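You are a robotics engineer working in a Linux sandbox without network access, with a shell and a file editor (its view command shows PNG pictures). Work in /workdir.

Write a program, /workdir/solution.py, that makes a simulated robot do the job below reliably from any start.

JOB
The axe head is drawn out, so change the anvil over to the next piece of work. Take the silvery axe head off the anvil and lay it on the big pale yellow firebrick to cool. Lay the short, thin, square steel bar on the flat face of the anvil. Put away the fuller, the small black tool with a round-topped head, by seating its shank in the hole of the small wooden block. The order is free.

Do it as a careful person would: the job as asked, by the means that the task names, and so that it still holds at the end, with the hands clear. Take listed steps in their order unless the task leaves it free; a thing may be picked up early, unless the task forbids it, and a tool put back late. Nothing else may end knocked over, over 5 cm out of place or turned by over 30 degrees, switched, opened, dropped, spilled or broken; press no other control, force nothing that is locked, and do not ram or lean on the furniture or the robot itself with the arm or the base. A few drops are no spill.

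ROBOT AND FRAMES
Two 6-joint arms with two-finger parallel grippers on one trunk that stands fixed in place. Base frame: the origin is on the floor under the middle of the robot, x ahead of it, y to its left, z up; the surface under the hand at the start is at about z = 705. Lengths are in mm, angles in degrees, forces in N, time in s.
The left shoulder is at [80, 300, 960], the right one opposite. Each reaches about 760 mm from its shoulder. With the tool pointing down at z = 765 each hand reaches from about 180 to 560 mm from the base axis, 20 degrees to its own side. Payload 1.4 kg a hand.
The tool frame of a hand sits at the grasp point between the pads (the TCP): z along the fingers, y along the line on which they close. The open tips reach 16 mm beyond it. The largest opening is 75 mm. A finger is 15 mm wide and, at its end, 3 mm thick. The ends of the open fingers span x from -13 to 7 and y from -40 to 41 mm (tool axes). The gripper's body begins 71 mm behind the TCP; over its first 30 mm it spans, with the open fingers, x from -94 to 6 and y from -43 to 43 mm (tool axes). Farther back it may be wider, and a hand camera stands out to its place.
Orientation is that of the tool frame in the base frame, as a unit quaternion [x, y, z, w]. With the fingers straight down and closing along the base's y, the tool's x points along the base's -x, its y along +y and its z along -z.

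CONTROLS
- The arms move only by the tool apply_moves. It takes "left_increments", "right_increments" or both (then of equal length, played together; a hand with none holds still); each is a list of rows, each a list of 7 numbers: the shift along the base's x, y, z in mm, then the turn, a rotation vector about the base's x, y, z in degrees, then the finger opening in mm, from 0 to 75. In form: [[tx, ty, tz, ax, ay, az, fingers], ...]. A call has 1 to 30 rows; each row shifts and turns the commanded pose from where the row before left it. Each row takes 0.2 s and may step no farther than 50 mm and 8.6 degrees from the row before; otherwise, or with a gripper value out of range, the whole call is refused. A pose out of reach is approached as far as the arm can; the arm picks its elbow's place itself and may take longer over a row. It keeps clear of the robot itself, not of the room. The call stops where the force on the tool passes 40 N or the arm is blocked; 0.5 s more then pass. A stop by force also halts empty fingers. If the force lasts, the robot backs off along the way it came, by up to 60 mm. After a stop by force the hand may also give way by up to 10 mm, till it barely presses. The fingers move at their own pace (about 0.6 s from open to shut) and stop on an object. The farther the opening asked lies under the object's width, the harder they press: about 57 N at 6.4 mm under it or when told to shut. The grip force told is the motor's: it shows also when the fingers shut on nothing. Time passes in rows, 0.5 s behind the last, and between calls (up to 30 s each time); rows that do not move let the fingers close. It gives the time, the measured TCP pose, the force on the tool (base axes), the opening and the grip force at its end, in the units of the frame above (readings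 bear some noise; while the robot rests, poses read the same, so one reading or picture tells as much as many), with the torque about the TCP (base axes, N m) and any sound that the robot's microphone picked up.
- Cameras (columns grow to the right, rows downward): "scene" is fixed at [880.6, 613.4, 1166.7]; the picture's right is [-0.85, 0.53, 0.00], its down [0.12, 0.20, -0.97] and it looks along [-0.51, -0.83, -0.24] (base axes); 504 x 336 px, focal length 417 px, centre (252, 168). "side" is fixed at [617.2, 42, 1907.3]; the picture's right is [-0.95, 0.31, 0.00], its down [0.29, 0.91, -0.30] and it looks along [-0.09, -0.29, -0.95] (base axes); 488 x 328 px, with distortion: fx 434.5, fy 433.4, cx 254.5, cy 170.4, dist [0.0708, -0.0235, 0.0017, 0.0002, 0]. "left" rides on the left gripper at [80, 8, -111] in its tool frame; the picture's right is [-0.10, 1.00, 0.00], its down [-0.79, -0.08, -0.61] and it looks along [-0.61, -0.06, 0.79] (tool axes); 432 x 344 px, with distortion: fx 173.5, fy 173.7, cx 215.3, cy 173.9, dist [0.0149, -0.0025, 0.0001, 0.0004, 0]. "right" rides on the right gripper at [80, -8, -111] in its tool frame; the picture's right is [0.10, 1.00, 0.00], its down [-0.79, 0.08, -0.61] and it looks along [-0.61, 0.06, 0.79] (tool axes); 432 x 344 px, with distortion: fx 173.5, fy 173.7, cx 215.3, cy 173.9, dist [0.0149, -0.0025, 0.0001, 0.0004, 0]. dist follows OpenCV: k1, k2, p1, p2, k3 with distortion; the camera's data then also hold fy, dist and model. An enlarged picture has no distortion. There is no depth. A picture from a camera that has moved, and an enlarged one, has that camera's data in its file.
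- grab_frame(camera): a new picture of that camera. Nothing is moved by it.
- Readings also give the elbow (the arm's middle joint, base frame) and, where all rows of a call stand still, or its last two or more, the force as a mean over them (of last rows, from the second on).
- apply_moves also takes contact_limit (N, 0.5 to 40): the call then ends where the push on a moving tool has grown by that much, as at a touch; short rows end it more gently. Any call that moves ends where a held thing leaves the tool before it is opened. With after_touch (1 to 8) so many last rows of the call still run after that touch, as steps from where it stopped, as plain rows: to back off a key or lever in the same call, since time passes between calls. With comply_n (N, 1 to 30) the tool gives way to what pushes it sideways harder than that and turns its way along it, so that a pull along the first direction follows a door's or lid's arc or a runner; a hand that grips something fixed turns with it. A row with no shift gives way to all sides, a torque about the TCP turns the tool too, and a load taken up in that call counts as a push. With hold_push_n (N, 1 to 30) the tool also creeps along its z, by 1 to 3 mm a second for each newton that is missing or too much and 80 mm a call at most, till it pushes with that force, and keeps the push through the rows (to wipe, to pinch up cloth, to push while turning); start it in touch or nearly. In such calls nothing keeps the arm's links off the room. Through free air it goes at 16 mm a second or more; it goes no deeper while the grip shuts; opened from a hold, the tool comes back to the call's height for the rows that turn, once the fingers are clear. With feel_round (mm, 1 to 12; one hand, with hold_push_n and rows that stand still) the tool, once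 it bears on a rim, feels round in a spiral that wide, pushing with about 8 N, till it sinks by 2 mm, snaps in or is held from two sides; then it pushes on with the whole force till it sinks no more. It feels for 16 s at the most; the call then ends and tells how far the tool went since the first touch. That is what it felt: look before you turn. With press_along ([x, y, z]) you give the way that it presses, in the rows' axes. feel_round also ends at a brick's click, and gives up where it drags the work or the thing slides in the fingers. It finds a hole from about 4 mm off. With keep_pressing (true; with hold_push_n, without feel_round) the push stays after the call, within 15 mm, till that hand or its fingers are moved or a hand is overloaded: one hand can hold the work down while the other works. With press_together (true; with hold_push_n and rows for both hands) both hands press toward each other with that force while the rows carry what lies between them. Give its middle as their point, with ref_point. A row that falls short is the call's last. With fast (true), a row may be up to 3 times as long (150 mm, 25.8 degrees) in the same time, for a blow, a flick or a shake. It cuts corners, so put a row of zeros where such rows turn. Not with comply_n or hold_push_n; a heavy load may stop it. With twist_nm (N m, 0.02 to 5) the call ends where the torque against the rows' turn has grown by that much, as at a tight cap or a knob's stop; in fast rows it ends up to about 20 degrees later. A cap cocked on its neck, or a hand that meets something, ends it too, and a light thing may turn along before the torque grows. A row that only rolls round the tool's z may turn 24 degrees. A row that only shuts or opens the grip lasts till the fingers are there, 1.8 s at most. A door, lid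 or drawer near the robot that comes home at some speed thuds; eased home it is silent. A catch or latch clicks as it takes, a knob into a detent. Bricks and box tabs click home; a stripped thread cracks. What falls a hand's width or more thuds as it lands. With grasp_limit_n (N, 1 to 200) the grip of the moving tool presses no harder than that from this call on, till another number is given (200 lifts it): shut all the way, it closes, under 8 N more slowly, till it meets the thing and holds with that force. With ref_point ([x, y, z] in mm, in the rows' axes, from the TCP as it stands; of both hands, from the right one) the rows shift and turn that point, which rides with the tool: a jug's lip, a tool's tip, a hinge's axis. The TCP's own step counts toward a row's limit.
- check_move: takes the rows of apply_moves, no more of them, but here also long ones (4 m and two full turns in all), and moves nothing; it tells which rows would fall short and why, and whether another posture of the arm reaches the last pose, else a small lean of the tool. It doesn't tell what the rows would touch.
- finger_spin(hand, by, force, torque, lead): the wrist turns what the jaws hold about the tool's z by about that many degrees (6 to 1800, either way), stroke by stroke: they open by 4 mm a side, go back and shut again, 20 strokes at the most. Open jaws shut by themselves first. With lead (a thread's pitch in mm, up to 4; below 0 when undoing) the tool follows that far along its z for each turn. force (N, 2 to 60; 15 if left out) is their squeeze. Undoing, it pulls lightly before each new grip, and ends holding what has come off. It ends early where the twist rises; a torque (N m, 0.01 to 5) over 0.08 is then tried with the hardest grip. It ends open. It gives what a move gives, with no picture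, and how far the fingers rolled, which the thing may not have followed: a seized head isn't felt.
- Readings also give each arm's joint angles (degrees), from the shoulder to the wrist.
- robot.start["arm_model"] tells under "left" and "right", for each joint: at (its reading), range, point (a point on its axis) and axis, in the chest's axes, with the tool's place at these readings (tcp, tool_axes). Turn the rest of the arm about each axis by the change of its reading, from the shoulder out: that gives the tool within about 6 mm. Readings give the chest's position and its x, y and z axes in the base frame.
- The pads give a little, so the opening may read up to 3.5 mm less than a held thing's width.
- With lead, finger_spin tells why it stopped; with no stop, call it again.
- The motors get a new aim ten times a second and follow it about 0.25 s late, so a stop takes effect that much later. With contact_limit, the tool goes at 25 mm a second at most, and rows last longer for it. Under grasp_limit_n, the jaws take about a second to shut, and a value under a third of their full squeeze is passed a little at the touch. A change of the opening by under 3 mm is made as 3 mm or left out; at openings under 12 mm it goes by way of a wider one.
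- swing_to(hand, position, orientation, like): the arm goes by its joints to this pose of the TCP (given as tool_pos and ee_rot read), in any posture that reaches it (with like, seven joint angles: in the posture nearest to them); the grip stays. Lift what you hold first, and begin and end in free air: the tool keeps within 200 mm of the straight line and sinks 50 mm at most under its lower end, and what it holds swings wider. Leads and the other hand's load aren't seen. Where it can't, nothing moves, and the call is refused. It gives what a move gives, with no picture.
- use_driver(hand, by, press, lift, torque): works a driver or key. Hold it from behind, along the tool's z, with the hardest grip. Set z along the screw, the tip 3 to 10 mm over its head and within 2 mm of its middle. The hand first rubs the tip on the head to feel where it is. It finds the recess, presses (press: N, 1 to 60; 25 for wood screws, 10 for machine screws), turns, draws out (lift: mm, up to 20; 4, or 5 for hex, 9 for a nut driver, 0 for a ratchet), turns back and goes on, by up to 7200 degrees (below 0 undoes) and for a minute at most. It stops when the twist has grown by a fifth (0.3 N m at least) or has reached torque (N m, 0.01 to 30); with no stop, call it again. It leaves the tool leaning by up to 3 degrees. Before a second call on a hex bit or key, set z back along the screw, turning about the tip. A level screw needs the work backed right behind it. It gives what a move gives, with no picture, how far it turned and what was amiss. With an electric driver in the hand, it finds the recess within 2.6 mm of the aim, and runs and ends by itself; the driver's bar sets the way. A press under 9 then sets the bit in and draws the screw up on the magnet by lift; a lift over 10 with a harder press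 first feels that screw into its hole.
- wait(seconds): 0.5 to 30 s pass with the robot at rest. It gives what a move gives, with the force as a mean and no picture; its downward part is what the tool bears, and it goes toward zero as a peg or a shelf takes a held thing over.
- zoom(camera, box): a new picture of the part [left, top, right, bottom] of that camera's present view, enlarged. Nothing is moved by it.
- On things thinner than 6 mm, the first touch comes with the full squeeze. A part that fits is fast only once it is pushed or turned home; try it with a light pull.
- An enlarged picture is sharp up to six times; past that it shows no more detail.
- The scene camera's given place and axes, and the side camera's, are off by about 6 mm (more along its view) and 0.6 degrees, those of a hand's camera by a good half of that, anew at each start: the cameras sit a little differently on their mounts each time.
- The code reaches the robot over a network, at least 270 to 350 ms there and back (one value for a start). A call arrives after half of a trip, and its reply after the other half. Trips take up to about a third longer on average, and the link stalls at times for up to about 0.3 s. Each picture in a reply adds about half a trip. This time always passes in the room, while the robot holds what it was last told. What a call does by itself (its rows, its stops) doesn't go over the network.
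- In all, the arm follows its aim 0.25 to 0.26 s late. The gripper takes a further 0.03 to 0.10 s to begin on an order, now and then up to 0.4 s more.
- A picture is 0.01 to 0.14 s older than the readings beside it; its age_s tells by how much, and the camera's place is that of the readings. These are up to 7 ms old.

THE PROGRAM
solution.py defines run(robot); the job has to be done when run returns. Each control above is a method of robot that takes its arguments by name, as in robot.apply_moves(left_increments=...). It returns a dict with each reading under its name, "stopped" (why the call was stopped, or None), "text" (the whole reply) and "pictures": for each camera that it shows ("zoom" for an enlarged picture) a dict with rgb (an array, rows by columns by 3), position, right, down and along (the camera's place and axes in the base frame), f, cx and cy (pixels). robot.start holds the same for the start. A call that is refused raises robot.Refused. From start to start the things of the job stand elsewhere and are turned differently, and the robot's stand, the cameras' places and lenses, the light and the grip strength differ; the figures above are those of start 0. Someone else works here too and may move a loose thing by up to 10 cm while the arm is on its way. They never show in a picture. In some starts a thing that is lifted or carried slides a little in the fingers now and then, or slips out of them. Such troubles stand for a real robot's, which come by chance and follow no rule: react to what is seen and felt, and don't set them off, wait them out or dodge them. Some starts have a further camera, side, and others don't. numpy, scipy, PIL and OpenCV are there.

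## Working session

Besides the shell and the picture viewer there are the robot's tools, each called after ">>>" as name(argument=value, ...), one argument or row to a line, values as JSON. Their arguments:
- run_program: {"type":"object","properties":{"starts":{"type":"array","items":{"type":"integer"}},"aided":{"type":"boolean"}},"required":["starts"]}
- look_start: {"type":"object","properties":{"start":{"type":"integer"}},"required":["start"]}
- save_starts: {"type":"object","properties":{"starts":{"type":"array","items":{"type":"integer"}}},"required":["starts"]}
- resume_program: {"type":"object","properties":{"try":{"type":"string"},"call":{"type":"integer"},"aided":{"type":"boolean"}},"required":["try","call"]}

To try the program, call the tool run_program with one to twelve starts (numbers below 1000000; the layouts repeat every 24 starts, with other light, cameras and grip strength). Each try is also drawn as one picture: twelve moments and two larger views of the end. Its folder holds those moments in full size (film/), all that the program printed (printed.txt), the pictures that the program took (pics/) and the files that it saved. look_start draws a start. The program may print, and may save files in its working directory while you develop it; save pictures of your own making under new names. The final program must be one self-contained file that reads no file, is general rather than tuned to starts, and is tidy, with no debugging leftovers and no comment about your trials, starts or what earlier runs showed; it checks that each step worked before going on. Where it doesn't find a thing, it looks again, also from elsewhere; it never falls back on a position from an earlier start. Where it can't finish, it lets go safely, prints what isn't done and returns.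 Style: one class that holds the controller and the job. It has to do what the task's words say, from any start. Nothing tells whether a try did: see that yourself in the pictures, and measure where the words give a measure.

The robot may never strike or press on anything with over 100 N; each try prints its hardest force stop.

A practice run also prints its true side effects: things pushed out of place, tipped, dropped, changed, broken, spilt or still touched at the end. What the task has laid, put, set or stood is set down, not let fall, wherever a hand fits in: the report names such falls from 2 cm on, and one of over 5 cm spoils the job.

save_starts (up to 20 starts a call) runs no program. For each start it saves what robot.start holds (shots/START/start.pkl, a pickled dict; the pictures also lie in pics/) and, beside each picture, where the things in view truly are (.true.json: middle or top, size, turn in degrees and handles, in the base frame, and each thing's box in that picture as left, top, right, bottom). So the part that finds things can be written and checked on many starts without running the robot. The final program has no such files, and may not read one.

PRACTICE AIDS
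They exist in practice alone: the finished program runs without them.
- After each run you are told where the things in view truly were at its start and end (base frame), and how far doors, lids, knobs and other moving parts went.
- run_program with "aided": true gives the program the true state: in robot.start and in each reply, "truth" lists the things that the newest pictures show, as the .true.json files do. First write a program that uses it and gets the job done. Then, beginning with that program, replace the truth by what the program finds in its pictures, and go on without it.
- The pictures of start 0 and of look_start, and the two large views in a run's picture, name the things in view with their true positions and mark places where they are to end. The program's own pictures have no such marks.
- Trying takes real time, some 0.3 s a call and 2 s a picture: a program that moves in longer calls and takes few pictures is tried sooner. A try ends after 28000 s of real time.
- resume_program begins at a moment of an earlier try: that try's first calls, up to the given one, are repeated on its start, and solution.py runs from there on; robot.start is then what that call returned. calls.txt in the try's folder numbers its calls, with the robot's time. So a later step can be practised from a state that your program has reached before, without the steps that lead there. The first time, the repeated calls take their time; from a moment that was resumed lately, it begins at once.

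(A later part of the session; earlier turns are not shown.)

```bash
cd /workdir && sed -n 1,420p src/g_job.py
```

```text
# ---------------------------------------------------------------- the controller and the job

class AnvilChange:
    def __init__(self, robot):
        self.robot = robot
        self.arms = [arm_from(robot.start, hand) for hand in ("right", "left")]
        self.note(robot.start)
        for arm in self.arms:
            arm.error, arm.stations, arm.survey = ERROR_GUESS.copy(), [], []
            arm.pairs, arm.links = np.zeros((0, 2, 3)), np.zeros((0, 2), int)
            arm.actual, arm.aim, arm.opening, arm.load, arm.thing = corrected(arm), arm.read, 75.0, 0.0, None
            arm.picture = robot.start["pictures"][arm.name]
            arm.mount = inverse(arm.read) @ reported_camera(arm.picture)
            arm.bench, arm.parked, arm.adrift = None, True, False
        self.things = {name: Record(name=name, shape=shape, frame=None, touched=False, misses=[]) for name, shape in KINDS.items()}
        self.brick, self.block, self.anvil, self.tub, self.tin, self.axe, self.bar, self.fuller = self.things.values()
        self.unknown, self.checked = None, False

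    def others(self, thing=None):
        """The things that rest in known places, but for one."""
        return [t for t in self.things.values() if t is not thing and t.frame is not None]

    # ------------------------------------------------------------ moving

    def note(self, reply):
        self.time = reply["time_s"]
        for arm in self.arms:
            arm.q = np.array(reply[arm.name + "_joint angles"])[JOINTS]
            arm.read = forward(arm, arm.q)[0]
            arm.gap = reply[arm.name + "_finger_gap"]

    def joints(self, arm):
        """The joint angles as they are, for the calibrated arm."""
        return arm.q + sag(arm, arm.q, arm.load)

    def tool(self, arm):
        return forward(arm.actual, self.joints(arm))[0]

    def send(self, arm, aims, rest=1, **options):
        """Play commanded poses, one to a row, and rest; tells whether they ran to the end."""
        rows = []
        for aim in aims:
            for step in between(arm.aim, aim, 48, 8.4):
                rows.append([*(step - arm.aim)[:3, 3], *turn_between(arm.aim, step), arm.opening])
                arm.aim = step
        rows = np.array(rows + [[0] * 6 + [arm.opening]] * rest, float).tolist()
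        for first in range(0, len(rows), 30):
            reply = self.robot.apply_moves(**{arm.name + "_increments": rows[first:first + 30]}, **options)
            self.note(reply)
            if reply["stopped"] or "out of reach" in reply["text"]:
                self.recover(arm, "robot's body" in reply["text"])
                return False
        return True

    def recover(self, arm, at_body):
        """After a call that ended early, get off the robot's body and the joints' ends, and command from there."""
        if at_body:
            self.robot.apply_moves(**{arm.name + "_increments": [[8, 0, 8, 0, 0, 0, arm.opening]] * 3})
        elif (np.clip(arm.q, *arm.limits.T) != arm.q).any():  # no row moves a joint that was pushed past its end
            inside = np.clip(arm.q, *(arm.limits + [6, -6]).T)
            tool = forward(arm, inside)[0]
            with suppress(self.robot.Refused):
                self.robot.swing_to(hand=arm.name, position=tool[:3, 3].tolist(), like=np.insert(inside, 2, 0).tolist(),
                                    orientation=Rotation.from_matrix(tool[:3, :3]).as_quat().tolist())
        self.note(self.robot.wait(seconds=1))
        arm.load *= arm.gap >= EMPTY
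        arm.aim, arm.adrift = commands_for(arm, self.joints(arm), arm.load), True

    def follow(self, arm, knots, pace, shake=False, load=None):
        """Move through joint angles at about a pace (mm a row), easing in and out.

        The commands make up for the load, which may change on the way.  A small shake that dies
        away at the end frees the joints from their friction.
        """
        knots = np.array([self.joints(arm), *knots])
        marks = np.cumsum([0, *np.linalg.norm(np.diff(knots, axis=0) * JOINT_LEVER, axis=1) + 1e-6])
        count = int(marks[-1] / pace * 1.4) + (2 if load is None else 6)
        swing = np.concatenate([np.full(count, 1.9), np.linspace(2.3, 0.3, 15), [0]]) if shake else np.zeros(count)
        share = (1 - np.cos(np.pi * np.minimum(np.arange(1, len(swing) + 1) / count, 1))) / 2
        path = np.column_stack([np.interp(share * marks[-1], marks, joint) for joint in knots.T])
        loads = np.interp(share, (0, 1), (arm.load, arm.load if load is None else load))
        path += np.outer(swing * (-1) ** np.arange(len(swing)), FRICTION_LAG)
        arm.load = loads[-1]
        return self.send(arm, commands_for(arm, path, loads))

    def line(self, arm, start, goal):
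        return joints_for(arm, between(start, goal, 10, 3))

    def slide(self, arm, goal, pace=8.0, **options):
        return self.follow(arm, self.line(arm, self.tool(arm), goal), pace, **options)

    def settle(self, arm, goal, within):
        """Bring the tool to a pose in free air; tells whether it got there without touching anything.

        What the tool still misses the pose by is put down to the command.
        """
        goal = forward(arm.actual, joints_for(arm, goal[None])[0])[0]
        for _ in range(5):
            if not self.slide(arm, goal, shake=True):
                return False
            miss = np.concatenate([(self.tool(arm) - goal)[:3, 3], turn_between(goal, self.tool(arm))])
            self.say("   miss", arm.adrift, miss)
            if np.linalg.norm(miss[:3]) > TOUCH and not arm.adrift:
                arm.adrift = True
                return False
            arm.aim, arm.adrift = nudged(arm.aim, np.clip(miss, -20, 20) * (0.9 if arm.adrift else 0.7)), False
            if np.linalg.norm(miss / [1, 1, 1, 2, 2, 2]) < within:
                break
        return True

    def extent(self, arm, tools):
        """Points that span the hand, and what it holds, at tool poses."""
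        points = hand_points(arm, tools, max(arm.gap, arm.opening), arm.gap)
        if arm.thing:
            held = arm.thing.shape.middles[::3]
            points = np.concatenate([points, placed(tools[:, None] @ arm.held, held)], axis=1)
        return points

    def leeway(self, arm, tools):
        points = self.extent(arm, tools)
        return np.minimum(room_at(self.others(), points), clearance(self.unknown, points)).min(1)

    def side_step(self, arm):
        """The nearest pose at the tool's height from which it can rise without catching on anything."""
        points, rooms = self.extent(arm, self.tool(arm)[None])[0], []
        steps = sorted(grid((-60, -60), (61, 61), 15).reshape(-1, 3), key=np.linalg.norm)
        for step in steps:
            way = np.array([step / 2 + 10 * Z, *(step + np.outer(range(10, 260, 12), Z))])
            rooms.append(room_at(self.others(), points + way[:, None]).min())
            if rooms[-1] > 8:
                break
        return pose(steps[np.argmax(rooms)]) @ self.tool(arm)

    def travel(self, arm, goal):
        """Go to a pose by the lowest way that clears everything: up, across and down."""
        for other in self.arms:
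            if other is not arm and not other.parked:
                self.park(other)
        aside, arm.parked, ways = self.side_step(arm), False, []
        if np.abs(aside - self.tool(arm)).max() > 1:
            self.say("   side step", (aside - self.tool(arm))[:3, 3])
            self.slide(arm, pose(10 * Z) @ aside, shake=True)
        for level in BENCH_Z + np.arange(60 if self.unknown is not None else 310, 361, 25):
            up, over = (pose(max(level - p[2, 3], 0) * Z) @ p for p in (aside, goal))
            cruise = np.linspace(*joints_for(arm, np.array([up, over])), 25)
            ways.append((np.inf if self.unknown is None else self.leeway(arm, forward(arm.actual, cruise)[0]).min(), up, cruise, over))
            if ways[-1][0] > 30:
                break
        _, up, cruise, over = max(ways, key=lambda way: way[0])
        if arm.adrift and not (self.slide(arm, up, 20) and self.settle(arm, up, 4)):
            return False
        knots = [*self.line(arm, self.tool(arm), up), *cruise, *self.line(arm, over, goal)]
        return self.follow(arm, knots, 25 if arm.thing else 40)

    def perch(self, arm, heading, radius, height, lean, roll=0):
        """A pose high over the bench; heading and roll count toward the robot's middle."""
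        inward = -np.sign(arm.base[1])
        place = arm.base * (X + Y) + turned(spin(Z, heading * inward), radius * X) + (BENCH_Z + height) * Z
        return hand_pose(place, heading * inward, lean, roll * inward)

    def park(self, arm):
        self.travel(arm, self.perch(arm, -15, 300, 350, 10))
        arm.parked = True

    def fingers(self, arm, opening):
        arm.opening = opening
        self.send(arm, [], rest=4)

    # ------------------------------------------------------------ looking

    def camera(self, arm, mount):
        return self.tool(arm) @ mount @ pose(arm.error[12:15], arm.error[15:])

    def carried(self, arm):
        """The pose of the held thing."""
        return self.tool(arm) @ arm.held

    def look(self, arm, at=None, width=None):
        """A view from the arm at rest, enlarged to show a width around a place if one is given."""
        for _ in range(4):
            if at is None:
                reply = self.robot.grab_frame(camera=arm.name)
            else:
                wide = view_from(arm.picture, self.camera(arm, arm.mount))
                size = np.array(wide.rgb.shape[1::-1])
                half = size / 2 * np.clip(width * wide.f / max(placed(inverse(wide.pose), at)[2], 50) / size[1], 1 / 6, 1)
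                middle = np.clip(project(wide, at), half, size - half)
                reply = self.robot.zoom(camera=arm.name, box=[int(v) for v in (*(middle - half), *(middle + half))])
            picture, = reply["pictures"].values()
            if np.linalg.norm(placed(arm.read, arm.mount[:3, 3]) - picture["position"]) < 1.5:
                break
            self.note(self.robot.wait(seconds=0.6))
        mount = inverse(arm.read) @ reported_camera(picture)
        view = view_from(picture, self.camera(arm, mount))
        view.clear = view.past_hand = clear_of(view, hand_solids(arm.gap), self.tool(arm))
        if arm.thing:
            view.clear = view.clear * clear_of(view, arm.thing.shape.body, self.carried(arm))
        view.bench, view.q, view.mount, view.load = arm.bench, arm.q, mount, arm.load
        return view

    def link(self, arm, view, gate):
        """Add a view to those that calibrate the arm, unless they are plenty."""
        if len(arm.stations) >= MOST_STATIONS:
            return view
        view.rays, view.marks = find_features(view)
        view.slack = np.zeros(6)
        for index, other in enumerate(arm.stations):
            pairs = match_features(other, view, gate)
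            arm.pairs = np.concatenate([arm.pairs, pairs])
            arm.links = np.concatenate([arm.links, np.tile([index, len(arm.stations)], (len(pairs), 1))])
        arm.stations.append(view)
        return view

    def survey(self, arm):
        """Look over the bench from above, and calibrate the arm on what is seen."""
        arm.survey = []
        for stand in SURVEY:
            self.travel(arm, self.perch(arm, *stand))
            arm.survey.append(self.link(arm, self.look(arm), 0.1 if arm.bench is None else 0.02))
        calibrate(arm, (0.04, 0.02, 0.01, 0.006, 0.004, 0.003, 0.002, 0.002, 0.0015, 0.0015))
        arm.bench = bench_tone(arm.survey)
        for view in arm.survey:
            view.bench = arm.bench

    def inspect(self, arm, place, width):
        """Enlarged views of a place from two sides."""
        if not arm.survey:
            self.survey(arm)
        bearing = angle_about(Z, X, place - arm.base) * -np.sign(arm.base[1])
        for side in (-9, 9):
            stands = np.array([self.perch(arm, np.clip(bearing + side, -35, 70), *stand)
                               for stand in product(range(280, 500, 25), (270, 320), range(0, 60, 5))])
            local = placed(inverse(stands @ arm.mount), place)
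            costs = np.abs(local[:, 1] / np.maximum(local[:, 2], 1) + 0.35) + np.abs(np.linalg.norm(local, axis=1) - 300) / 400
            costs += 9 * (joint_margins(arm, stands)[0].min(1) < 4) + 9 * (self.leeway(arm, stands) < 45)
            self.travel(arm, stands[costs.argmin()])
            view = self.link(arm, self.look(arm, place, width), 0.015)
            calibrate(arm, (0.004, 0.002, 0.0015))
            yield view

    # ------------------------------------------------------------ finding

    def in_reach(self, points):
        distance = np.min([np.linalg.norm(points - arm.base, axis=-1) for arm in self.arms], axis=0)
        return (distance < 760) & (np.linalg.norm(points[..., :2], axis=-1) > 200)

    def floors(self, thing, near, comb):
        """Where a thing may rest, around a place or anywhere in reach; comb tries the bench whatever its colour."""
        points = grid(MAP_LOW, MAP_HIGH, 4.0) if near is None else grid(near - 240, near + 240, 4.0)
        allowed = self.in_reach(points + BENCH_Z * Z) & (near is None or np.linalg.norm((points - near)[..., :2], axis=-1) < 170)
        floors = []
        if thing.touched or thing is not self.axe or near is not None:
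            bench = points + (BENCH_Z + thing.shape.level) * Z
            places = [(place, 0) for place in bench[6::18, 6::18][allowed[6::18, 6::18]] if comb]
            floors.append((bench, allowed, thing.shape.rests, RESTING, places))
            if thing.touched and thing.shape.leans:
                floors.append((bench, allowed, thing.shape.leans, LEANING, []))
        for stand in (self.brick, self.anvil) if thing.touched else ():
            top = placed(stand.frame, stand.shape.middle + stand.shape.size[2] / 2 * Z)
            outside = np.abs(placed(inverse(stand.frame), points) - stand.shape.middle) - stand.shape.size / 2
            floors.append((points + top[2] * Z, allowed & (outside[..., :2].max(-1) < 30), thing.shape.rests, RESTING, []))
        if thing is self.axe:  # it has the anvil's colour, and its eye may hang over the edge
            places = [(placed(self.anvil.frame, (x, y, 0)), 0) for x in range(-160, 90, 55) for y in (-25, 25)]
            floors.append((points + places[0][0][2] * Z, allowed, [pose(-thing.shape.middle * (X + Y))], RESTING, places))
        floors = [(points, allowed & (room_at(self.others(thing), points + 6 * Z) > 0), *more) for points, allowed, *more in floors]
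        return [floor for floor in floors if floor[1].any()]

    def sightings(self, thing, views, near=None, comb=False):
        """Fits of a thing to some views, the best first."""
        fits = search(thing.shape, views, self.floors(thing, near, comb), self.others(thing), 4)
        if near is not None and thing.frame is not None:
            fits += fits_from(thing.shape, [(thing.frame, 1.05)], views, shifts_within(12), RESTING, self.others(thing))[:1]
        for fit in fits:
            fit.middle = placed(fit.frame, thing.shape.middle)
            if thing is self.axe and fit.middle[2] > BENCH_Z + 150 and abs(fit.frame[:3, 0] @ self.anvil.frame[:3, 0]) > 0.9:
                fit.score *= 0.7  # the anvil's own edges look like an axe head that lies along it
            if thing.shape.leans and abs(fit.frame[2, 2]) < 0.998 and not propped(thing.shape, fit.frame, self.others(thing)):
                fit.score *= 0.7
        fits = [fit for fit in fits if self.in_reach(fit.middle) and room_at(self.others(thing), fit.middle[None])[0] > -6]
        return sorted(fits, key=lambda fit: np.linalg.norm(fit.middle - views[0].pose[:3, 3]) / 5000 - fit.score)

    def guesses(self, thing, arms):
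        """Places to look for a thing: where it was, then where the surveys show something like it."""
        if thing.frame is not None:
            yield middle_of(thing)
        for arm, afresh in product(arms, (False, True)):
            if afresh:
                self.survey(arm)
            if afresh or arm.survey and not thing.touched:
                yield from (fit.middle for fit in self.sightings(thing, arm.survey)[:3] if fit.score > 0.6 * SURE)

    def examine(self, thing, arms, place, comb=False):
        """The best fit of a thing to close views of a place, and the fits that lie too far aside to be trusted."""
        arm = min(arms, key=lambda arm: np.linalg.norm(place - arm.base) + 300 * (not arm.survey) + 100 * arm.parked)
        views = list(self.inspect(arm, place, 330))
        for combing in (False, True)[:1 + comb]:
            fits = [fit for fit in self.sightings(thing, views, place, combing) if fit.score > 0.6 * SURE]
            for fit in fits[:2]: self.report("find", thing, fit, views)
            best = best_of(fit for fit in fits if np.linalg.norm(fit.middle - place) < 90)
            if best.score > 1.1 * SURE or best_of(fits).score > 1.4 * SURE:
                break
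        return best, [fit for fit in fits[:2] if fit.score > best.score]

    def find(self, thing, arms):
        """Look closely for a thing with any of some arms; tells whether it was found."""
        best = best_of([])
        for count, guess in enumerate(self.guesses(thing, arms)):
            fit, leads = self.examine(thing, arms, guess, thing.touched and count == 0)
            best = best_of([best, fit])
            for lead in leads:
                if lead.score > best.score:
                    best = best_of([best, self.examine(thing, arms, lead.middle)[0]])
            if best.score > 1.1 * SURE:
                break
        if best.score < 0.9 * SURE:
            return False
        sunk = -room_at(self.others(thing), placed(best.frame, thing.shape.corners)).min()
        thing.frame = pose(np.clip(sunk, 0, 10) * Z) @ best.frame
        return True

    def spot(self, thing, arm, least):
        """Give a thing that has no place yet the one that an arm's survey shows; tells whether it has one."""
        for fit in self.sightings(thing, arm.survey)[:1] if thing.frame is None else ():
            self.report("survey", thing, fit, arm.survey)
            if fit.score > least:
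                thing.frame = fit.frame
        return thing.frame is not None

    def find_stands(self):
        """Survey till the brick, the block and the anvil are found, and map the bench."""
        for arm in self.arms * 2:
            self.survey(arm)
            if all([self.spot(stand, arm, SURE) for stand in (self.brick, self.block, self.anvil)]):
                arms = [arm for arm in self.arms if arm.survey]
                for thing in self.things.values():
                    self.spot(thing, min(arms, key=lambda arm: np.linalg.norm(arm.base - middle_of(self.block))), 0.75 * SURE)
                self.unknown = carve([view for arm in arms for view in arm.survey], self.others())
                return True
        return False

    def recognise(self, thing, view, reach):
        """Fit a thing to a close view, within a reach of where it is thought to be; tells whether it is there."""
        spread = np.array([reach, reach, reach, 0.3, 0.3, reach]) / 3
        fit = fits_from(thing.shape, [(thing.frame, 1)], [view], shifts_across(view, reach), spread, self.others(thing))[0]
        self.report("recognise", thing, fit, [view])
        if fit.score > SURE:
            thing.frame = fit.frame
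        return fit.score > (0.7 * SURE if thing is self.bar else SURE)  # seen end on, the bar shows little outline

    def refit_held(self, arm, view=None):
        """Measure how the thing sits in the fingers."""
        shape, back = arm.thing.shape, inverse(self.tool(arm))
        view = view or self.look(arm, placed(self.carried(arm), shape.middle), shape.size.max() + 60)
        in_hand = Record(**{**vars(view), "pose": back @ view.pose, "clear": view.past_hand})
        before = arm.held  # DEV
        arm.held = fit_in_hand(shape, arm.held, in_hand, [Record(shape=t.shape, frame=back @ t.frame) for t in self.others()])
        self.report("held", arm.thing, Record(frame=self.carried(arm), score=0, change=arm.held @ inverse(before)), [view])

    # ------------------------------------------------------------ planning

    def goals(self, thing):
        """The poses in which a thing may be let go for good, and what each costs."""
        if thing is self.axe:
            top = self.brick.frame @ pose(self.brick.shape.size[2] * Z)
            goals = [(top @ spin(Z, yaw + end) @ pose(along * X) @ rest, abs(yaw) / 15 + abs(along) / 25)
                     for end, yaw, along, rest in product((0, 180), range(-20, 21, 10), (-24, -12, 0, 12, 24), thing.shape.rests)]
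        elif thing is self.bar:
            goals = [(self.anvil.frame @ pose(across * Y + (6 + 38 * np.tan(np.radians(abs(tilt)))) * Z, yaw * Z) @ spin(Y, tilt),
                      (tilt / 7) ** 2 / 2 + abs(across) / 12)
                     for yaw, tilt, across in product(range(0, 360, 10), range(-15, 16, 3), (-10, 0, 10))]
        else:
            goals = [(self.block.frame @ pose((BLOCK_TOP - SHANK + short) * Z, yaw * Z), short / 8)
                     for yaw, short in product(range(0, 360, 90), (0, 4, 8, 12))]
        return map(np.array, zip(*goals))

    def stops(self, thing):
        """Poses on free spots of the bench where a thing may be laid down for a new grip, and their costs."""
        points = grid(MAP_LOW, MAP_HIGH, MAP_STEP, BENCH_Z)
        free = (room_at(self.others(thing), points + 10 * Z) > 8) & (self.unknown < BENCH_Z + 12)
        room = np.minimum(ndimage.distance_transform_edt(free) * MAP_STEP, 80 + thing.shape.size[0] / 2)
        spots = [points.reshape(-1, 3)[np.argmax(4 * room - np.linalg.norm(points - [x, y, BENCH_Z], axis=-1))]
                 for x, y in ((400, 0), (380, -150))]
        stops = [(pose(spot, yaw * Z) @ rest @ spin(Z, flip), 2.0 * (thing is self.fuller and i == 0))
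                 for spot, yaw, (i, rest), flip in product(spots, range(0, 360, 30), enumerate(thing.shape.lays), (0, 180))]
        return map(np.array, zip(*stops))

    def goal_costs(self, arm, thing, grasps):
        """The goals, and what each costs with each grasp; the fuller's shank has to be seen well from above."""
        goals, extras = self.goals(thing)
        extras[room_at(self.others(thing), placed(goals, thing.shape.middle)) < -2] = np.inf
        costs = extras[:, None] + self.strain(arm, thing, goals[:, None] @ grasps)
        if thing is self.fuller:
            elevation = np.degrees(np.arcsin(unit(placed(grasps, arm.mount[:3, 3]))[:, 2]))
            costs += np.minimum(((elevation - 48) / 20) ** 2, 6)
        return goals, costs

    def strain(self, arm, thing, tools):
        return awkwardness(arm, tools, thing.shape, self.others(thing), self.unknown)

    def plan(self, thing):
        """The arm and grasp of the cheapest way to a goal, and what the way on from each stop costs."""
        shape, (stops, extras) = thing.shape, self.stops(thing)
        effort = REGRASP + shape.costs + np.array([[0 if arm.survey else 2] for arm in self.arms])
        tools = (shape.skew_rises @ thing.frame @ shape.skews)[:, None] @ shape.grasps
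        picks = effort[:, None] + shape.skew_costs[:, None] + [self.strain(arm, thing, tools) for arm in self.arms]
        for arm, missed in thing.misses:
            apart = np.linalg.norm(turn_between(missed, tools), axis=-1) + np.linalg.norm((tools - missed)[..., :3, 3], axis=-1) / 2
            picks[int(arm is self.arms[1])] += 3 * np.exp(-(apart / 20) ** 2)
        direct = best = np.array([self.goal_costs(arm, thing, shape.grasps)[1].min(0) for arm in self.arms])
        onward = np.full(len(stops), np.inf)
        if (picks + direct[:, None]).min() > 2 * REGRASP + 2:
            via = np.array([self.strain(arm, thing, stops[:, None] @ shape.grasps) for arm in self.arms])
            for _ in range(3):
                onward = extras + (via + (effort + best)[:, None]).min((0, 2))
                best = np.minimum(direct, (via + onward[:, None]).min(1))
        costs = picks + best[:, None]
        costs[:, 1:] = picks[:, 1:] + best.min() + (2 * REGRASP if middle_of(thing)[2] < BENCH_Z + 55 else np.inf)
        if np.isinf(costs.min()):
```

```bash
cd /workdir && sed -n 420,660p src/g_job.py; cat dev.py mk.sh
```

```text
        if np.isinf(costs.min()):
            return None
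        hand, skew, grasp = np.unravel_index(costs.argmin(), costs.shape)
        return Record(arm=self.arms[hand], approach=inverse(thing.frame) @ tools[skew, grasp], grasp=shape.grasps[grasp], width=shape.widths[grasp],
                      cost=costs.min(),
                      skewed=skew > 0, stops=stops, onward=np.minimum(onward, 50 + extras))

    def destination(self, step, aside):
        """The cheapest pose in which the held thing can be let go, and whether that is a goal or a stop."""
        arm, grasp = step.arm, inverse(step.arm.held)
        goals, costs = self.goal_costs(arm, arm.thing, grasp[None])
        frames = np.concatenate([goals, step.stops])
        costs = np.concatenate([costs[:, 0] + 100 * aside, step.onward + self.strain(arm, arm.thing, step.stops @ grasp)])
        costs += np.linalg.norm(turn_between(self.carried(arm), frames), axis=1) / 90
        costs += np.linalg.norm((self.carried(arm) - frames)[:, :2, 3], axis=1) / 400
        if np.isinf(costs.min()):
            return self.below(arm), False
        self.report("goal", arm.thing, Record(frame=frames[costs.argmin()], score=costs.min()), [])
        return frames[costs.argmin()], costs.argmin() < len(goals)

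    # ------------------------------------------------------------ handling

    def let_go(self, arm, opening):
        """Open the fingers without a jerk and draw them back."""
        arm.thing, arm.load = None, 0.0
        self.slide(arm, self.tool(arm))
        self.fingers(arm, opening)
        self.slide(arm, backed_off(self.tool(arm)), 10)

    def reach_for(self, thing, step, trusted):
        """Bring the open fingers round a thing that close looks show, or that is trusted to be there."""
        arm, width = step.arm, thing.shape.size.max() + 70
        if not arm.survey:
            self.survey(arm)
        arm.opening, stand_off = thing.shape.opening, backed_off(thing.frame @ step.approach)
        if not (self.travel(arm, stand_off) and self.settle(arm, stand_off, 4)):
            return False
        if not (self.recognise(thing, self.look(arm, middle_of(thing), width), 12) or trusted):
            return False
        tool, thing.touched = thing.frame @ step.approach, True
        self.slide(arm, tool @ pose(-22 * Z))
        self.slide(arm, pose(-6 * (thing is self.bar) * Z) @ tool, shake=True)
        self.say("   arrive", (self.tool(arm) - tool)[:3, 3])
        arrived = np.linalg.norm((self.tool(arm) - tool)[:3, 3]) < TOUCH
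        sight = np.linspace(self.camera(arm, arm.mount)[:3, 3], middle_of(thing), 30)
        trusted |= unit(sight[0] - sight[-1])[2] < 0.25 or room_at(self.others(thing), sight[:-5]).min() < 2  # no fair look
        if not (arrived and (self.recognise(thing, self.look(arm, middle_of(thing), 1.3 * width), 4) or trusted)):
            self.let_go(arm, arm.opening)
            return False
        if thing is self.bar:  # narrowed fingers get further down on a thin thing
            self.fingers(arm, 24)
            self.slide(arm, pose(-(10 if step.skewed else 7) * Z) @ tool, shake=True)
        return True

    def pick(self, thing, step):
        """Grasp the thing between the fingers and lift it; a skewed grasp only draws it clear."""
        arm = step.arm
        self.report("grasp", thing, Record(frame=self.tool(arm) @ inverse(step.approach), score=0), [])
        arm.held = inverse(step.grasp)
        arm.held[[0, 2], 3] = (inverse(self.tool(arm)) @ thing.frame)[[0, 2], 3]
        self.fingers(arm, 0)
        if abs(arm.gap - step.width) > 0.3 * step.width + 2:
            return self.let_go(arm, thing.shape.opening)
        if step.skewed:
            return self.draw_clear(arm, thing)
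        arm.thing, thing.frame = thing, None
        self.slide(arm, self.tool(arm), load=thing.shape.kg)
        self.slide(arm, pose(LIFT * Z) @ self.tool(arm), 6)

    def draw_clear(self, arm, thing):
        """Draw the gripped thing along the bench to where a plain grasp is easy, and let it go."""
        tool, shifts = self.tool(arm), grid((-120, -120), (121, 121), 24).reshape(-1, 3)
        gripped = spin(Z, wrap(angle_about(Z, thing.frame[:3, 1], tool[:3, 1]), 180), tool[:3, 3]) @ thing.frame
        frames, points = pose(shifts) @ gripped, placed(gripped, thing.shape.middles[::3])
        ways = np.linspace(0 * shifts, shifts, 10, axis=1)[:, :, None] + 6 * Z
        rooms = room_at(self.others(thing), ways + np.concatenate([points, self.extent(arm, tool[None])[0]]), NO_FLOOR).min(-1)
        costs = np.min([self.strain(hand, thing, frames[:, None] @ thing.shape.grasps).min(1) for hand in self.arms], axis=0)
        costs = np.minimum(costs, 20) + np.linalg.norm(shifts, axis=1) / 40 + 4 * np.maximum(np.minimum(rooms[:, 0], 5) - rooms.min(1), 0)
        costs += np.clip(-clearance(self.unknown, points + ways[:, -1] + 12 * Z), 0, 40).mean(1) / 4
        best = np.argmin(costs + 20 * (joint_margins(arm, pose(shifts) @ tool)[0].min(1) < 3))
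        self.say("   draw", shifts[best], costs[best])
        self.slide(arm, pose(8 * Z) @ tool, 3)
        self.slide(arm, pose(shifts[best] + 6 * Z) @ tool, 5)
        thing.frame = frames[best]
        self.let_go(arm, thing.shape.opening)

    def below(self, arm):
        """The pose in which the held thing would come to rest straight below the hand."""
        frames = pose(np.outer(range(0, -500, -4), Z)) @ self.carried(arm)
        return frames[np.argmax(room_at(self.others(), placed(frames[:, None], arm.thing.shape.middles)).min(1) < 2)]

    def holds(self, arm):
        """Whether the thing is still in the hand; one that has slipped out is thought to lie below it."""
        if arm.thing and arm.gap < EMPTY:
            arm.thing.frame = self.below(arm)
            self.let_go(arm, arm.thing.shape.opening)
        return arm.thing is not None

    def release(self, arm):
        """Give the held thing's weight to what it rests on, and let it go."""
        if self.holds(arm):
            self.slide(arm, pose(-6 * Z) @ self.tool(arm), 3, load=0.0)
            arm.thing.frame = self.carried(arm)
            self.report("laid", arm.thing, Record(frame=arm.thing.frame, score=0), [])
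            self.let_go(arm, arm.thing.shape.opening)

    def carry(self, arm, frame, within=None):
        """Bring the held thing to a pose in free air; tells whether it got there."""
        goal = frame @ inverse(arm.held)
        return self.travel(arm, goal) and (within is None or self.settle(arm, goal, within)) and arm.gap >= EMPTY

    def put(self, step):
        """Set the held thing down at a goal, or else at a stop, and let it go."""
        arm, thing = step.arm, step.arm.thing
        stand = {"axe": self.brick, "fuller": self.block}.get(thing.name)
        for attempt in range(7):
            if not self.holds(arm) or self.time > TIME_LIMIT:
                return
            self.refit_held(arm)
            goal, final = self.destination(step, attempt > 3)
            if not self.carry(arm, pose(OVERLOOK * Z) @ goal):
                continue
            if final and stand and not self.recognise(stand, self.look(arm, middle_of(stand), stand.shape.size[0] + 90), 12):
                self.find(stand, [arm])
                if attempt < 2:
                    continue
            self.refit_held(arm)
            goal, final = self.destination(step, attempt > 3)
            if (self.seat if final and thing is self.fuller else self.lay)(arm, goal):
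                return self.release(arm)

    def lay(self, arm, goal):
        """Lower the held thing till the arm is felt to stay behind; tells whether it rests."""
        if self.carry(arm, pose(22 * Z) @ goal, 3):
            for depth in range(8, 60, 8):
                aim = pose(-depth * Z) @ goal @ inverse(arm.held)
                moved = self.slide(arm, aim, 3, shake=True)
                self.say("   lag", depth, (self.tool(arm) - aim)[:3, 3])
                if not moved or (self.tool(arm) - aim)[2, 3] > 4:
                    return True
        return False

    def sight_shank(self, arm):
        """Where the end of the fuller's shank is seen to be, from the mouth of the block's hole."""
        view = self.look(arm, placed(self.block.frame, (BLOCK_TOP + 10) * Z), 130)
        self.refit_held(arm, view)
        view.clear = view.past_hand * clear_of(view, self.fuller.shape.body, self.carried(arm))
        self.recognise(self.block, view, 4)
        return self.carried(arm)[:3, 3] - placed(self.block.frame, BLOCK_TOP * Z)

    def seat(self, arm, goal):
        """Line the shank up with the hole by sight and lower it in; tells whether it went in.

        Pressed on the rim, the shank slides outward from the shoulder, so it comes down a little short of the hole.
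        """
        seated = inverse(self.block.frame) @ goal
        outward = unit((goal[:3, 3] - arm.base) * (X + Y))
        axes = np.array([outward, np.cross(Z, outward), Z])

        def tool_for(end):
            return pose(end @ axes + (BLOCK_TOP - seated[2, 3]) * Z) @ self.block.frame @ seated @ inverse(arm.held)

        if not self.carry(arm, tool_for([-4, 0, 13]) @ arm.held, 3):
            return False
        for short, aside in ((4, 0), (6, 0), (4, 1.6), (4, -1.6), (7, 3.2), (7, -3.2)):
            for _ in range(4):
                end = axes @ self.sight_shank(arm)
                self.say("   end", end)
                if (np.abs(end - [-short, aside, 5]) < [1.6, 0.8, 3.5]).all():
                    break
                if not self.settle(arm, tool_for([-short, aside, 6]), 0.8):
                    return False
            if not self.slide(arm, tool_for([-2, aside, -14]), 1.5, shake=True):
                return False
            self.say("   depth", axes @ (self.tool(arm) - tool_for([0, 0, 0]))[:3, 3])
            if self.tool(arm)[2, 3] < tool_for([0, 0, -7])[2, 3]:
                self.slide(arm, tool_for([0, 0, seated[2, 3] - BLOCK_TOP]), 4, shake=True)
                self.say("   seated", axes @ (self.tool(arm) - tool_for([0, 0, 0]))[:3, 3])
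                return True
            self.slide(arm, pose(12 * Z) @ self.tool(arm), 4)
        return False

    # ------------------------------------------------------------ the job

    def in_place(self, thing):
        if thing is self.fuller:
            seat = placed(inverse(self.block.frame), thing.frame[:3, 3]) - (BLOCK_TOP - SHANK) * Z
            return np.abs(seat).max() < 9 and thing.frame[2, 2] > 0.98
        stand, leeway = (self.brick, (45, 25)) if thing is self.axe else (self.anvil, (55, 22))
        local = placed(inverse(stand.frame), middle_of(thing))
        return (np.abs(local[:2]) < leeway).all() and 0 < local[2] - stand.shape.corners[:, 2].max() < 25

    def shift(self, thing):
        """Bring a thing to its place; tells whether it is seen there."""
        before, deadline = None, min(self.time + PATIENCE, TIME_LIMIT)
        while True:
            if thing is self.axe and thing.touched:
                self.find(self.brick, self.arms)
            if not self.find(thing, self.arms):
                return False
            if self.in_place(thing):
                return True
            step = self.plan(thing) if self.time < deadline else None
            if step is None:
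                return False
            self.report("plan " + step.arm.name, thing, Record(frame=thing.frame @ step.approach, score=step.cost, change=step.approach @ inverse(step.grasp)), [])
            trusted, before = before is not None and np.linalg.norm(middle_of(thing) - before) < 10, middle_of(thing)
            tool, self.checked = thing.frame @ step.approach, False
            if self.reach_for(thing, step, trusted):
                self.pick(thing, step)
            if self.holds(step.arm):
                self.put(step)
                self.empty(step.arm)
            else:
                thing.misses.append((step.arm, tool))

    def empty(self, arm):
        """Set down, where it is, whatever the hand still holds."""
        if self.holds(arm):
            self.lay(arm, self.below(arm))
            self.release(arm)

    def run(self):
        """Go through the three things until a round finds nothing more to handle."""
        undone = work = [self.axe, self.bar, self.fuller]
        try:
            for _ in range(3 if self.find_stands() else 0):
                self.checked = True
                undone = [thing for thing in work if not self.shift(thing)]
                if self.checked:
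                    break
        except self.robot.Refused as refusal:
            print("The robot refused a call:", refusal)
        for arm in self.arms:
            self.empty(arm)
            if not arm.parked:
                self.park(arm)
        for thing in undone:
            print(f"Not done: {thing.shape.task}.")


# ---- development tail
import pickle, time, copy
np.set_printoptions(precision=1, suppress=True, linewidth=200)
NAMES=dict(tin='quench oil tin',tub='lid',brick='yellow firebrick',block='hole in the wooden block',anvil='anvil face',bar='short square bar',fuller='bottom fuller',axe='axe head forging')
class Spy:
    def __init__(s, robot):
        s.r = robot; s.start = robot.start; s.Refused = robot.Refused; s.calls = []; s.t=0; s.truth = {t['name']: t for t in robot.start.get('truth', [])}; s.notes=[]
    def __getattr__(s, name):
        def call(**k):
            r = getattr(s.r, name)(**k)
            for t in r.get('truth', []): s.truth[t['name']] = t
            s.t=r.get('time_s',s.t)
            s.calls.append((name, k, {a: b for a, b in r.items() if a not in ('truth','pictures')}))
            if r.get('stopped') or 'out of reach' in r.get('text',''): m=f"   STOP {len(s.calls)} {(r['stopped'] or r['text'][r['text'].find('out of reach')+40:])[:90]!r}"; s.notes.append(m)
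            return r
        return call
class Dev(AnvilChange):
    log=[]; lines=[]
    def report(s,what,thing,fit,views):
        F=fit.frame; t=s.robot.truth.get(NAMES[thing.name]); c=placed(F,thing.shape.middle)
        m=f"{len(s.robot.calls):3d} t{s.robot.t:4.0f} {what:10s} {thing.name:6s} {c} yaw {np.degrees(np.arctan2(F[1,0],F[0,0])):.0f} tilt {np.degrees(np.arccos(np.clip(F[2,2],-1,1))):.0f} s {fit.score:.2f}"
        if t and views and 'centre' in t: m+=f"  err {c-t['centre']} true yaw {t['yaw']:.0f} tilt {t['tilt']}"
        if hasattr(fit,'change'): m+=f" ch {fit.change[:3,3]} {turn_between(np.eye(4),fit.change)}"
        if what=='laid' or what=='grasp': m+=f" gaps {[a.gap for a in s.arms]}"
        s.lines+=s.robot.notes; s.robot.notes.clear(); s.lines.append(m); open('lines.txt','w').write('\n'.join(s.lines)+'\n'); s.log.append((what,thing.name,F.copy(),fit.score,list(views),dict(s.robot.truth),len(s.robot.calls),{k:copy.copy(t.frame) for k,t in s.things.items()}))
    def say(s,*a): s.lines.append(' '.join(map(str,a)))
    def dump(s):
        for e in s.log:
            for v in e[4]:
                for k in ('tone','marks','soft'): vars(v).pop(k,None)
                v.clear=np.uint8(v.clear); v.past_hand=np.uint8(v.past_hand)
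        for a in s.arms: a.stations=a.survey=a.thing=None
        pickle.dump(dict(log=s.log,calls=s.robot.calls,arms=s.arms,unknown=s.unknown),open('log.pkl','wb')); open('lines.txt','w').write('\n'.join(s.lines+s.robot.notes)+'\n')
def run(robot):
    spy=Spy(robot); resumed=robot.start['time_s']>1
    if resumed: spy.start=dict(robot.start,pictures={c:spy.grab_frame(camera=c)['pictures'][c] for c in ('left','right')})
    job=Dev(spy); t=time.process_time()
    if resumed:
        global TIME_LIMIT; TIME_LIMIT=job.time+900
        for x in (job.axe,job.bar): x.touched=True
        for a in job.arms: a.adrift=True
    try: job.run()
    finally: job.say('errors',[a.error[[3,4,5,12,13,14]] for a in job.arms]); job.dump(); print('calls',len(job.robot.calls),'stops',sum('STOP' in l for l in job.lines),'cpu',round(time.process_time()-t))
cat src/[a-g]_*.py dev.py $1 > solution.py; python -m py_compile solution.py; date +%T
```

```bash
cd /workdir && cat src/a_kin.py src/d_things.py
```

```text
"""Change the anvil over: axe head to the firebrick, bar to the anvil, fuller to its block.

The hand cameras do all the seeing.  Matched features calibrate each arm, the things are found
by fitting their shapes to the pictures, and every grasp and set-down is planned from those fits.
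Lengths are in mm and angles in degrees; a pose is a 4 x 4 matrix in the base frame.
"""
from contextlib import suppress
from itertools import product
from types import SimpleNamespace as Record

import cv2
import numpy as np
from scipy import ndimage
from scipy.spatial import ConvexHull, cKDTree
from scipy.spatial.transform import Rotation

X, Y, Z = np.eye(3)
JOINTS = [0, 1, 3, 4, 5, 6]
FRICTION_LAG = np.array([0.22, 0.65, -0.5, 0.45, 0.35, 0.38])  # degrees
JOINT_LEVER = np.array([9, 9, 7, 5, 5, 4])  # mm per degree
JOINT_GIVE = np.array([0.7, 0.7, 0.7, 5.7, 5.7, 5.7])  # degrees per N m
TRUNK_X = 195.0  # a low hand's camera has to stay this far ahead of the robot's middle
ELBOW_BENT = 31.0  # with a straighter elbow the force readings run wild
WRIST_RAISED = -72.0  # with the wrist bent up further the forearm comes near the bench
MARGINS = (2, 2, 2, 5, 4, 4)  # how far a grasp keeps the joints from their ends
LINK_KG = (1.3, 1.0, 0.5, 0.9)
BENCH_Z, NO_FLOOR = 705.0, -1e4
ANVIL_TOP, BLOCK_TOP, SHANK = 215.0, 44.0, 36.4
STAND_OFF, LIFT, OVERLOOK = 55.0, 35.0, 90.0  # back from a grasp, up from it, and up from a goal
MAP_LOW, MAP_HIGH, MAP_STEP = np.array([0, -860]), np.array([940, 860]), 8.0

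# An arm's errors: joint offsets, joint sag per N m, shift and turn of the camera on its mount.
ERROR_GUESS = np.array([0] * 6 + [0, 0.03, 0.02, 0.4, 0.2, 0] + [0.0] * 6)
ERROR_SPREAD = np.array([0.1, 0.1, 0.1, 3, 3, 3] + [1e-3, 0.02, 0.02, 0.1, 0.15, 0.1] + [1.5, 1.5, 6] + [0.3] * 3)
SLACK_SPREAD = 0.12
REGRASP = 4.0  # what one more grasp costs in a plan
MOST_STRAIN = 13.0  # no grasp that costs more is tried
SURE = 0.4  # the score from which a fit is believed
EMPTY = 4.0  # shut fingers that are closer than this hold nothing
TOUCH = 16.0  # a tool that ends this far from its aim is held up by something
MOST_STATIONS = 45  # so many views calibrate an arm
PATIENCE, TIME_LIMIT = 1200.0, 3600.0  # seconds for one go at a thing, and for the job

# How freely a thing shifts and turns in a fit.
IN_HAND = (4, 1.5, 4, 3, 8, 3)
RESTING = (20, 20, 3, 0.1, 0.1, 15)
LEANING = (20, 20, 6, 5, 5, 15)

# Where a hand looks over the bench from: heading, radius, height, lean and roll.
SURVEY = [(-32, 360, 360, 20, 0), (-20, 350, 290, 4, 0), (-14, 470, 370, 34, -55), (-4, 440, 330, 24, 60),
          (8, 340, 380, 22, 0), (24, 350, 290, 5, -30), (38, 440, 320, 28, 10)]


# ---------------------------------------------------------------- geometry

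def unit(v):
    return v / np.maximum(np.linalg.norm(v, axis=-1, keepdims=True), 1e-12)


def dot(a, b):
    return (a * b).sum(-1)


def wrap(angle, period=360.0):
    return (angle + period / 2) % period - period / 2


def pose(place=(0, 0, 0), turn=(0, 0, 0)):
    """Poses from places and rotation vectors."""
    place, turn = np.broadcast_arrays(np.asarray(place, float), np.asarray(turn, float))
    out = np.zeros(place.shape[:-1] + (4, 4))
    matrices = Rotation.from_rotvec(np.radians(turn).reshape(-1, 3)).as_matrix()
    out[..., :3, :3] = matrices.reshape(place.shape + (3,))
    out[..., :3, 3] = place
    out[..., 3, 3] = 1
    return out


def spin(axis, angle, through=(0, 0, 0)):
    """Turns about an axis through a point."""
    out = pose(turn=np.asarray(angle, float)[..., None] * axis)
    out[..., :3, 3] = through - turned(out, through)
    return out


def turned(frame, vectors):
    return (frame[..., :3, :3] @ np.asarray(vectors, float)[..., None])[..., 0]


def placed(frame, points):
    return turned(frame, points) + frame[..., :3, 3]


def inverse(frame):
    out = np.zeros_like(frame)
    out[..., :3, :3] = np.swapaxes(frame[..., :3, :3], -1, -2)
    out[..., :3, 3] = -turned(out, frame[..., :3, 3])
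    out[..., 3, 3] = 1
    return out


def nudged(frame, change):
    """A pose shifted, and turned about its own origin, along the base axes."""
    out = pose(turn=change[..., 3:]) @ frame
    out[..., :3, 3] = frame[..., :3, 3] + change[..., :3]
    return out


def turn_between(a, b):
    """Rotation vectors, in base axes, that take poses a to poses b."""
    change = b[..., :3, :3] @ np.swapaxes(a[..., :3, :3], -1, -2)
    turns = Rotation.from_matrix(change.reshape(-1, 3, 3)).as_rotvec(degrees=True)
    return turns.reshape(change.shape[:-1])


def angle_about(axis, a, b):
    return np.degrees(np.arctan2(dot(axis, np.cross(a, b)), dot(a, b) - dot(a, axis) * dot(b, axis)))


def hand_pose(place, heading, lean, roll=0.0):
    """The tool leaning from straight down toward a heading, then rolled about its own z."""
    return pose(place) @ spin(Z, heading) @ spin(Y, 180 - np.asarray(lean, float)) @ spin(Z, roll)


def backed_off(tool):
    return pose(LIFT * Z) @ tool @ pose(-STAND_OFF * Z)


def between(a, b, step=30.0, turn=6.0):
    """Poses along the straight way from a to b, without a."""
    shift, rotation = b[:3, 3] - a[:3, 3], turn_between(a, b)
    count = max(1, int(np.ceil(max(np.linalg.norm(shift) / step, np.linalg.norm(rotation) / turn))))
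    return nudged(a, np.arange(1, count + 1)[:, None] / count * np.concatenate([shift, rotation]))


# ---------------------------------------------------------------- arm kinematics

def arm_from(start, hand):
    model, chest = start["arm_model"][hand], np.array(start["chest position"])
    arm = Record(name=hand, at=np.array(model["at"])[JOINTS], limits=np.array(model["range"])[JOINTS],
                 points=np.array(model["point"])[JOINTS] + chest, axes=unit(np.array(model["axis"])[JOINTS]))
    axes = Rotation.from_matrix(np.array(model["tool_axes"]).T).as_rotvec(degrees=True)
    arm.tool = pose(np.array(model["tcp"]) + chest, axes)
    arm.limits[2, 0] = ELBOW_BENT
    arm.base = arm.points[0]
    arm.wrist = arm.points[4] + arm.axes[4] * dot(arm.points[5] - arm.points[4], arm.axes[4])
    arm.home = backward(arm, hand_pose([arm.base[0] + 340, arm.base[1], BENCH_Z + 180], 0, 0))
    return arm


def forward(arm, q):
    """Tool poses, and the joints' points and axes, for joint angles."""
    frame, points, axes = pose(np.zeros(np.shape(q)[:-1] + (3,))), [], []
    for i in range(6):
        points.append(placed(frame, arm.points[i]))
        axes.append(turned(frame, arm.axes[i]))
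        frame = frame @ spin(arm.axes[i], q[..., i] - arm.at[i], arm.points[i])
    return frame @ arm.tool, np.stack(points, -2), np.stack(axes, -2)


def backward(arm, tool):
    """Joint angles (elbow up) for tool poses; the elbow angle goes negative beyond the reach."""
    (a1, a2, _, _, a5, a6), (p1, p2, p3, p4) = arm.axes, arm.points[:4]
    motion = tool @ inverse(arm.tool)
    d1 = angle_about(a1, arm.wrist - p1, placed(motion, arm.wrist) - p1)
    motion = spin(a1, -d1, p1) @ motion
    roll_axis = turned(motion, a6)
    side = np.degrees(np.arcsin(np.clip(dot(roll_axis, a2), -1, 1)) - np.arcsin(dot(a6, a2)))
    d5 = side * np.sign(dot(np.cross(a5, a6), a2))
    pitch = angle_about(a2, turned(spin(a5, d5), a6), roll_axis)
    d6 = angle_about(a6, a5, turned(inverse(spin(a2, pitch) @ spin(a5, d5)) @ motion, a5))
    span = placed(motion, arm.wrist) - turned(spin(a2, pitch), arm.wrist - p4) - p2
    upper, fore, length = np.linalg.norm(p3 - p2), np.linalg.norm(p4 - p3), np.linalg.norm(span, axis=-1)
    bend = np.degrees(np.arccos(np.clip((length ** 2 - upper ** 2 - fore ** 2) / (2 * upper * fore), -1, 1)))
    d3 = bend - angle_about(a2, p3 - p2, p4 - p3)
    d2 = angle_about(a2, p3 - p2 + turned(spin(a2, d3), p4 - p3), span)
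    q = wrap(arm.at + np.stack([d1, d2, d3, pitch - d2 - d3, d5, d6], -1))
    q[..., 2] = arm.at[2] + d3 - np.maximum(length - upper - fore, 0)
    return q


def gravity_torques(arm, q, load):
    """Torques (N m) that the links and a load (kg) at the TCP put on the joints."""
    tool, points, axes = forward(arm, q)
    p = np.moveaxis(points, -2, 0)
    centres = [(p[1] + p[2]) / 2, (p[2] + p[3]) / 2, p[4], p[5] + 50 * tool[..., :3, 2], tool[..., :3, 3]]
    torques = np.zeros(np.shape(q))
    for centre, kg, last in zip(centres, LINK_KG + (load,), (1, 2, 3, 5, 5)):
        moment = dot(np.cross(centre[..., None, :] - points, -0.0098 * Z), axes)
        torques += np.asarray(kg)[..., None] * moment * (np.arange(6) <= last)
    return torques



# ---------------------------------------------------------------- the things

def ring(outer, inner, heights):
    """Four convex parts between an outer and an inner quadrilateral."""
    return [solid([(*p, z) for p in (outer[i - 1], outer[i], inner[i - 1], inner[i]) for z in heights]) for i in range(4)]


def rectangle(x, y, middle=(0, 0)):
    return np.array([(-x, -y), (x, -y), (x, y), (-x, y)]) / 2 + middle


def drum(radius, heights):
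    return solid([(radius * np.cos(a), radius * np.sin(a), z) for a in np.radians(range(0, 360, 18)) for z in heights])


def fuller_parts():
    arc = [(11.4 * np.cos(a), 59.4 + 11.4 * np.sin(a)) for a in np.radians([31, 50, 70, 90])]
    head = [(x, side * y, z) for x in (-21.7, 21.7) for side in (-1, 1) for y, z in [(20, 36.4), (20, 47.8)] + arc]
    return [solid(head), solid(corners((-8.85, 8.85), (-8.85, 8.85), (0, 36.4)))]


def axe_parts():
    """Slices from the bit to the poll; the origin is under the waist."""
    bit = corners([-81], [-43], (0.5, 4.5)) + corners([-93], [10], (0.5, 4.5))
    cuts = [bit] + [corners([x], ys, zs) for x, ys, zs in [
        (-60, (-35, 11), (0.5, 8)), (-25, (-20.5, 12), (0.5, 13)), (2, (-12.6, 15.6), (0.5, 17.8)),
        (22, (-15.2, 16.7), (-0.5, 18)), (45, (-21.4, 18.8), (-6, 20.5)), (70, (-20.4, 16.2), (-7.7, 21.4))]]
    return [solid(a + b) for a, b in zip(cuts, cuts[1:])]


def anvil_body():
    """The slab, horn, waist and foot under the face, whose middle is the origin."""
    waist = corners((-68, 55), (-38, 38), [-135])
    return [solid(corners((-190, 115), (-41, 39), (-22, -1)) + corners((-75, 115), (-41, 39), [-58])),
            solid(corners([115], (-34, 34), (-58, -14)) + corners([238], (-5, 5), (-30, -20))),
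            solid(corners((-75, 70), (-41, 39), [-58]) + waist),
            solid(waist + corners((-110, 100), (-80, 80), (-190, -ANVIL_TOP)))]


def grasps_about(point, yaw, width, cost, backs):
    """Tool poses that close along the thing's y turned by a yaw, from all round that axis: (pose, width, cost)."""
    square = pose(point, yaw * Z)
    return [(square @ spin(Y, angle) @ spin(Z, flip) @ pose(-back * Z), width, cost + back / 12)
            for angle, flip, back in product(range(0, 360, 5), (0, 180), backs)]


def kind(parts, piece, colour, **traits):
    """A thing's shape and colour, its grasps, and the ways it can rest, be laid and lean on a floor at z = 0.

    A colour is a chain of shaded and lit forms, then their spread, each as lightness, redness and blueness against the bench.
    To draw the thing out of a tight spot a grasp may be skewed: shifted along the thing's x, rolled about it, and yawed.
    """
    shape = shape_from(parts, piece)
    vars(shape).update(colour=np.array(colour), body=parts, rests=[(0, 0, 0)], level=0, period=180, bulk=0.9, grips=[],
                       skews=[(0, 0, 0)], leans=[])
    vars(shape).update(traits)
    shape.size = np.ptp(shape.corners, axis=0)
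    shape.middle = shape.corners.min(0) + shape.size / 2
    shape.probes = np.array([shape.middle, *(part.corners.mean(0) for part in parts), *shape.corners[[0, -1]]])
    shape.radius = max(np.linalg.norm(part.corners - shape.middle, axis=1).max() for part in shape.body)
    shape.rests, shape.lays = pose(turn=shape.rests), pose(turn=traits.get("lays", shape.rests))
    shape.leans = [spin(Y, side * lean) @ rest for lean, side, rest in product(shape.leans, (-1, 1), shape.rests)]
    for rest in (*shape.rests, *shape.lays, *shape.leans):
        points = placed(rest, shape.corners)
        rest[:3, 3] = -(points.min(0) + points.max(0) * (X + Y)) / [2, 2, 1]
    if shape.grips:
        shape.grasps, shape.widths, shape.costs = map(np.array, zip(*(g for grip in shape.grips for g in grasps_about(*grip))))
        along, roll, yaw = np.array(shape.skews, float).T
        shape.skews = pose(np.outer(along, X), np.outer(yaw, Z)) @ spin(X, roll)
        shape.skew_rises = pose(np.outer(np.abs(np.sin(np.radians(roll))), (shape.opening / 2 + 2) * Z))
        shape.skew_costs = np.abs(along) / 25 + (roll / 15) ** 2 + np.abs(yaw) / 15
    return shape


BARE_WOOD = np.array([(-0.2, 0, 0), (0.1, 0, 0), (0.15, 0.045, 0.055)])
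KINDS = dict(
    brick=kind([solid(corners((-115, 115), (-57, 57), (0, 64)))], 14,
               [(0.3, -0.02, -0.12), (0.7, -0.06, -0.05), (0.15, 0.05, 0.08)]),
    block=kind(ring(rectangle(80, 70), rectangle(21, 21), (0, BLOCK_TOP)), 7,
               [(-0.45, 0.1, -0.2), (0.35, 0.03, -0.1), (0.2, 0.05, 0.06)]),
    anvil=kind(ring([(-187, -39), (89, -33), (89, 37), (-187, 37)], rectangle(21, 20.5, (-94, 2)), (-0.8, 0)), 11,
               [(0.35, -0.13, 0.2), (0.6, -0.14, 0.2), (0.2, 0.06, 0.07)], level=ANVIL_TOP, period=360, body=anvil_body()),
    tub=kind([drum(48, (0, 10))], 16, [(0.1, -0.52, 0.36), (0.4, -0.5, 0.35), (0.2, 0.1, 0.1)],
             level=71, period=12, body=[drum(48, (-71, 10))]),
    tin=kind([drum(75, (0, 190)), drum(80, (190, 196))], 24, [(-0.8, -0.19, -0.04), (0.05, -0.22, 0.03), (0.2, 0.04, 0.06)],
             period=12, body=[drum(80, (0, 196)), drum(25, (196, 222))]),
    axe=kind(axe_parts(), 10, [(-0.3, -0.16, 0.19), (0.7, -0.16, 0.21), (0.3, 0.06, 0.07)], period=360,
             rests=[(0, -3, 0), (180, 0, 0)], task="the axe head is not seen on the firebrick", kg=0.35, opening=75,
             grips=[((-10, -1, 14), 7, 30, 0, (0, 4)), ((-10, -1, 4), 7, 30, 1, (0, 4))],
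             skews=list(product((0, 45, -35), (0, -10, 10), [0])), leans=(15, 30)),
    bar=kind([solid(corners((-85, 85), (-6, 6), (-6, 6)))], 8, [(-0.9, -0.1, 0.16), (-0.05, -0.185, 0.24), (0.22, 0.07, 0.1)],
             task="the bar is not seen on the anvil", kg=0.19, opening=44, grips=[((0, 0, 11), 0, 12, 0, [0])],
             skews=list(product((0, -40, 40, -68, 68), (0, -13, 13, -26, 26), (0, -22, 22))), leans=(8, 16, 26)),
    fuller=kind(fuller_parts(), 7, [(-1.25, 0.06, -0.04), (-0.2, -0.04, 0.07), (-1.2, -0.06, 0.11), (0.15, 0.04, 0.05)],
                period=360, bulk=0.4, rests=[(0, 0, 0), (121.5, 0, 0), (90, 0, 0), (0, 90, 0), (73, 0, 0), (0, 70.6, 0)],
                lays=[(0, 0, 0), (121.5, 0, 0), (94, 0, 0), (0, 90, 0)],
                task="the fuller is not seen seated in its block", kg=0.48, opening=75,
                grips=[((0, 0, 54), 90, 43, 0, (0, 6)), ((0, 0, 44), 0, 40, 1, (0, 4))]))
SHAPES = KINDS
```

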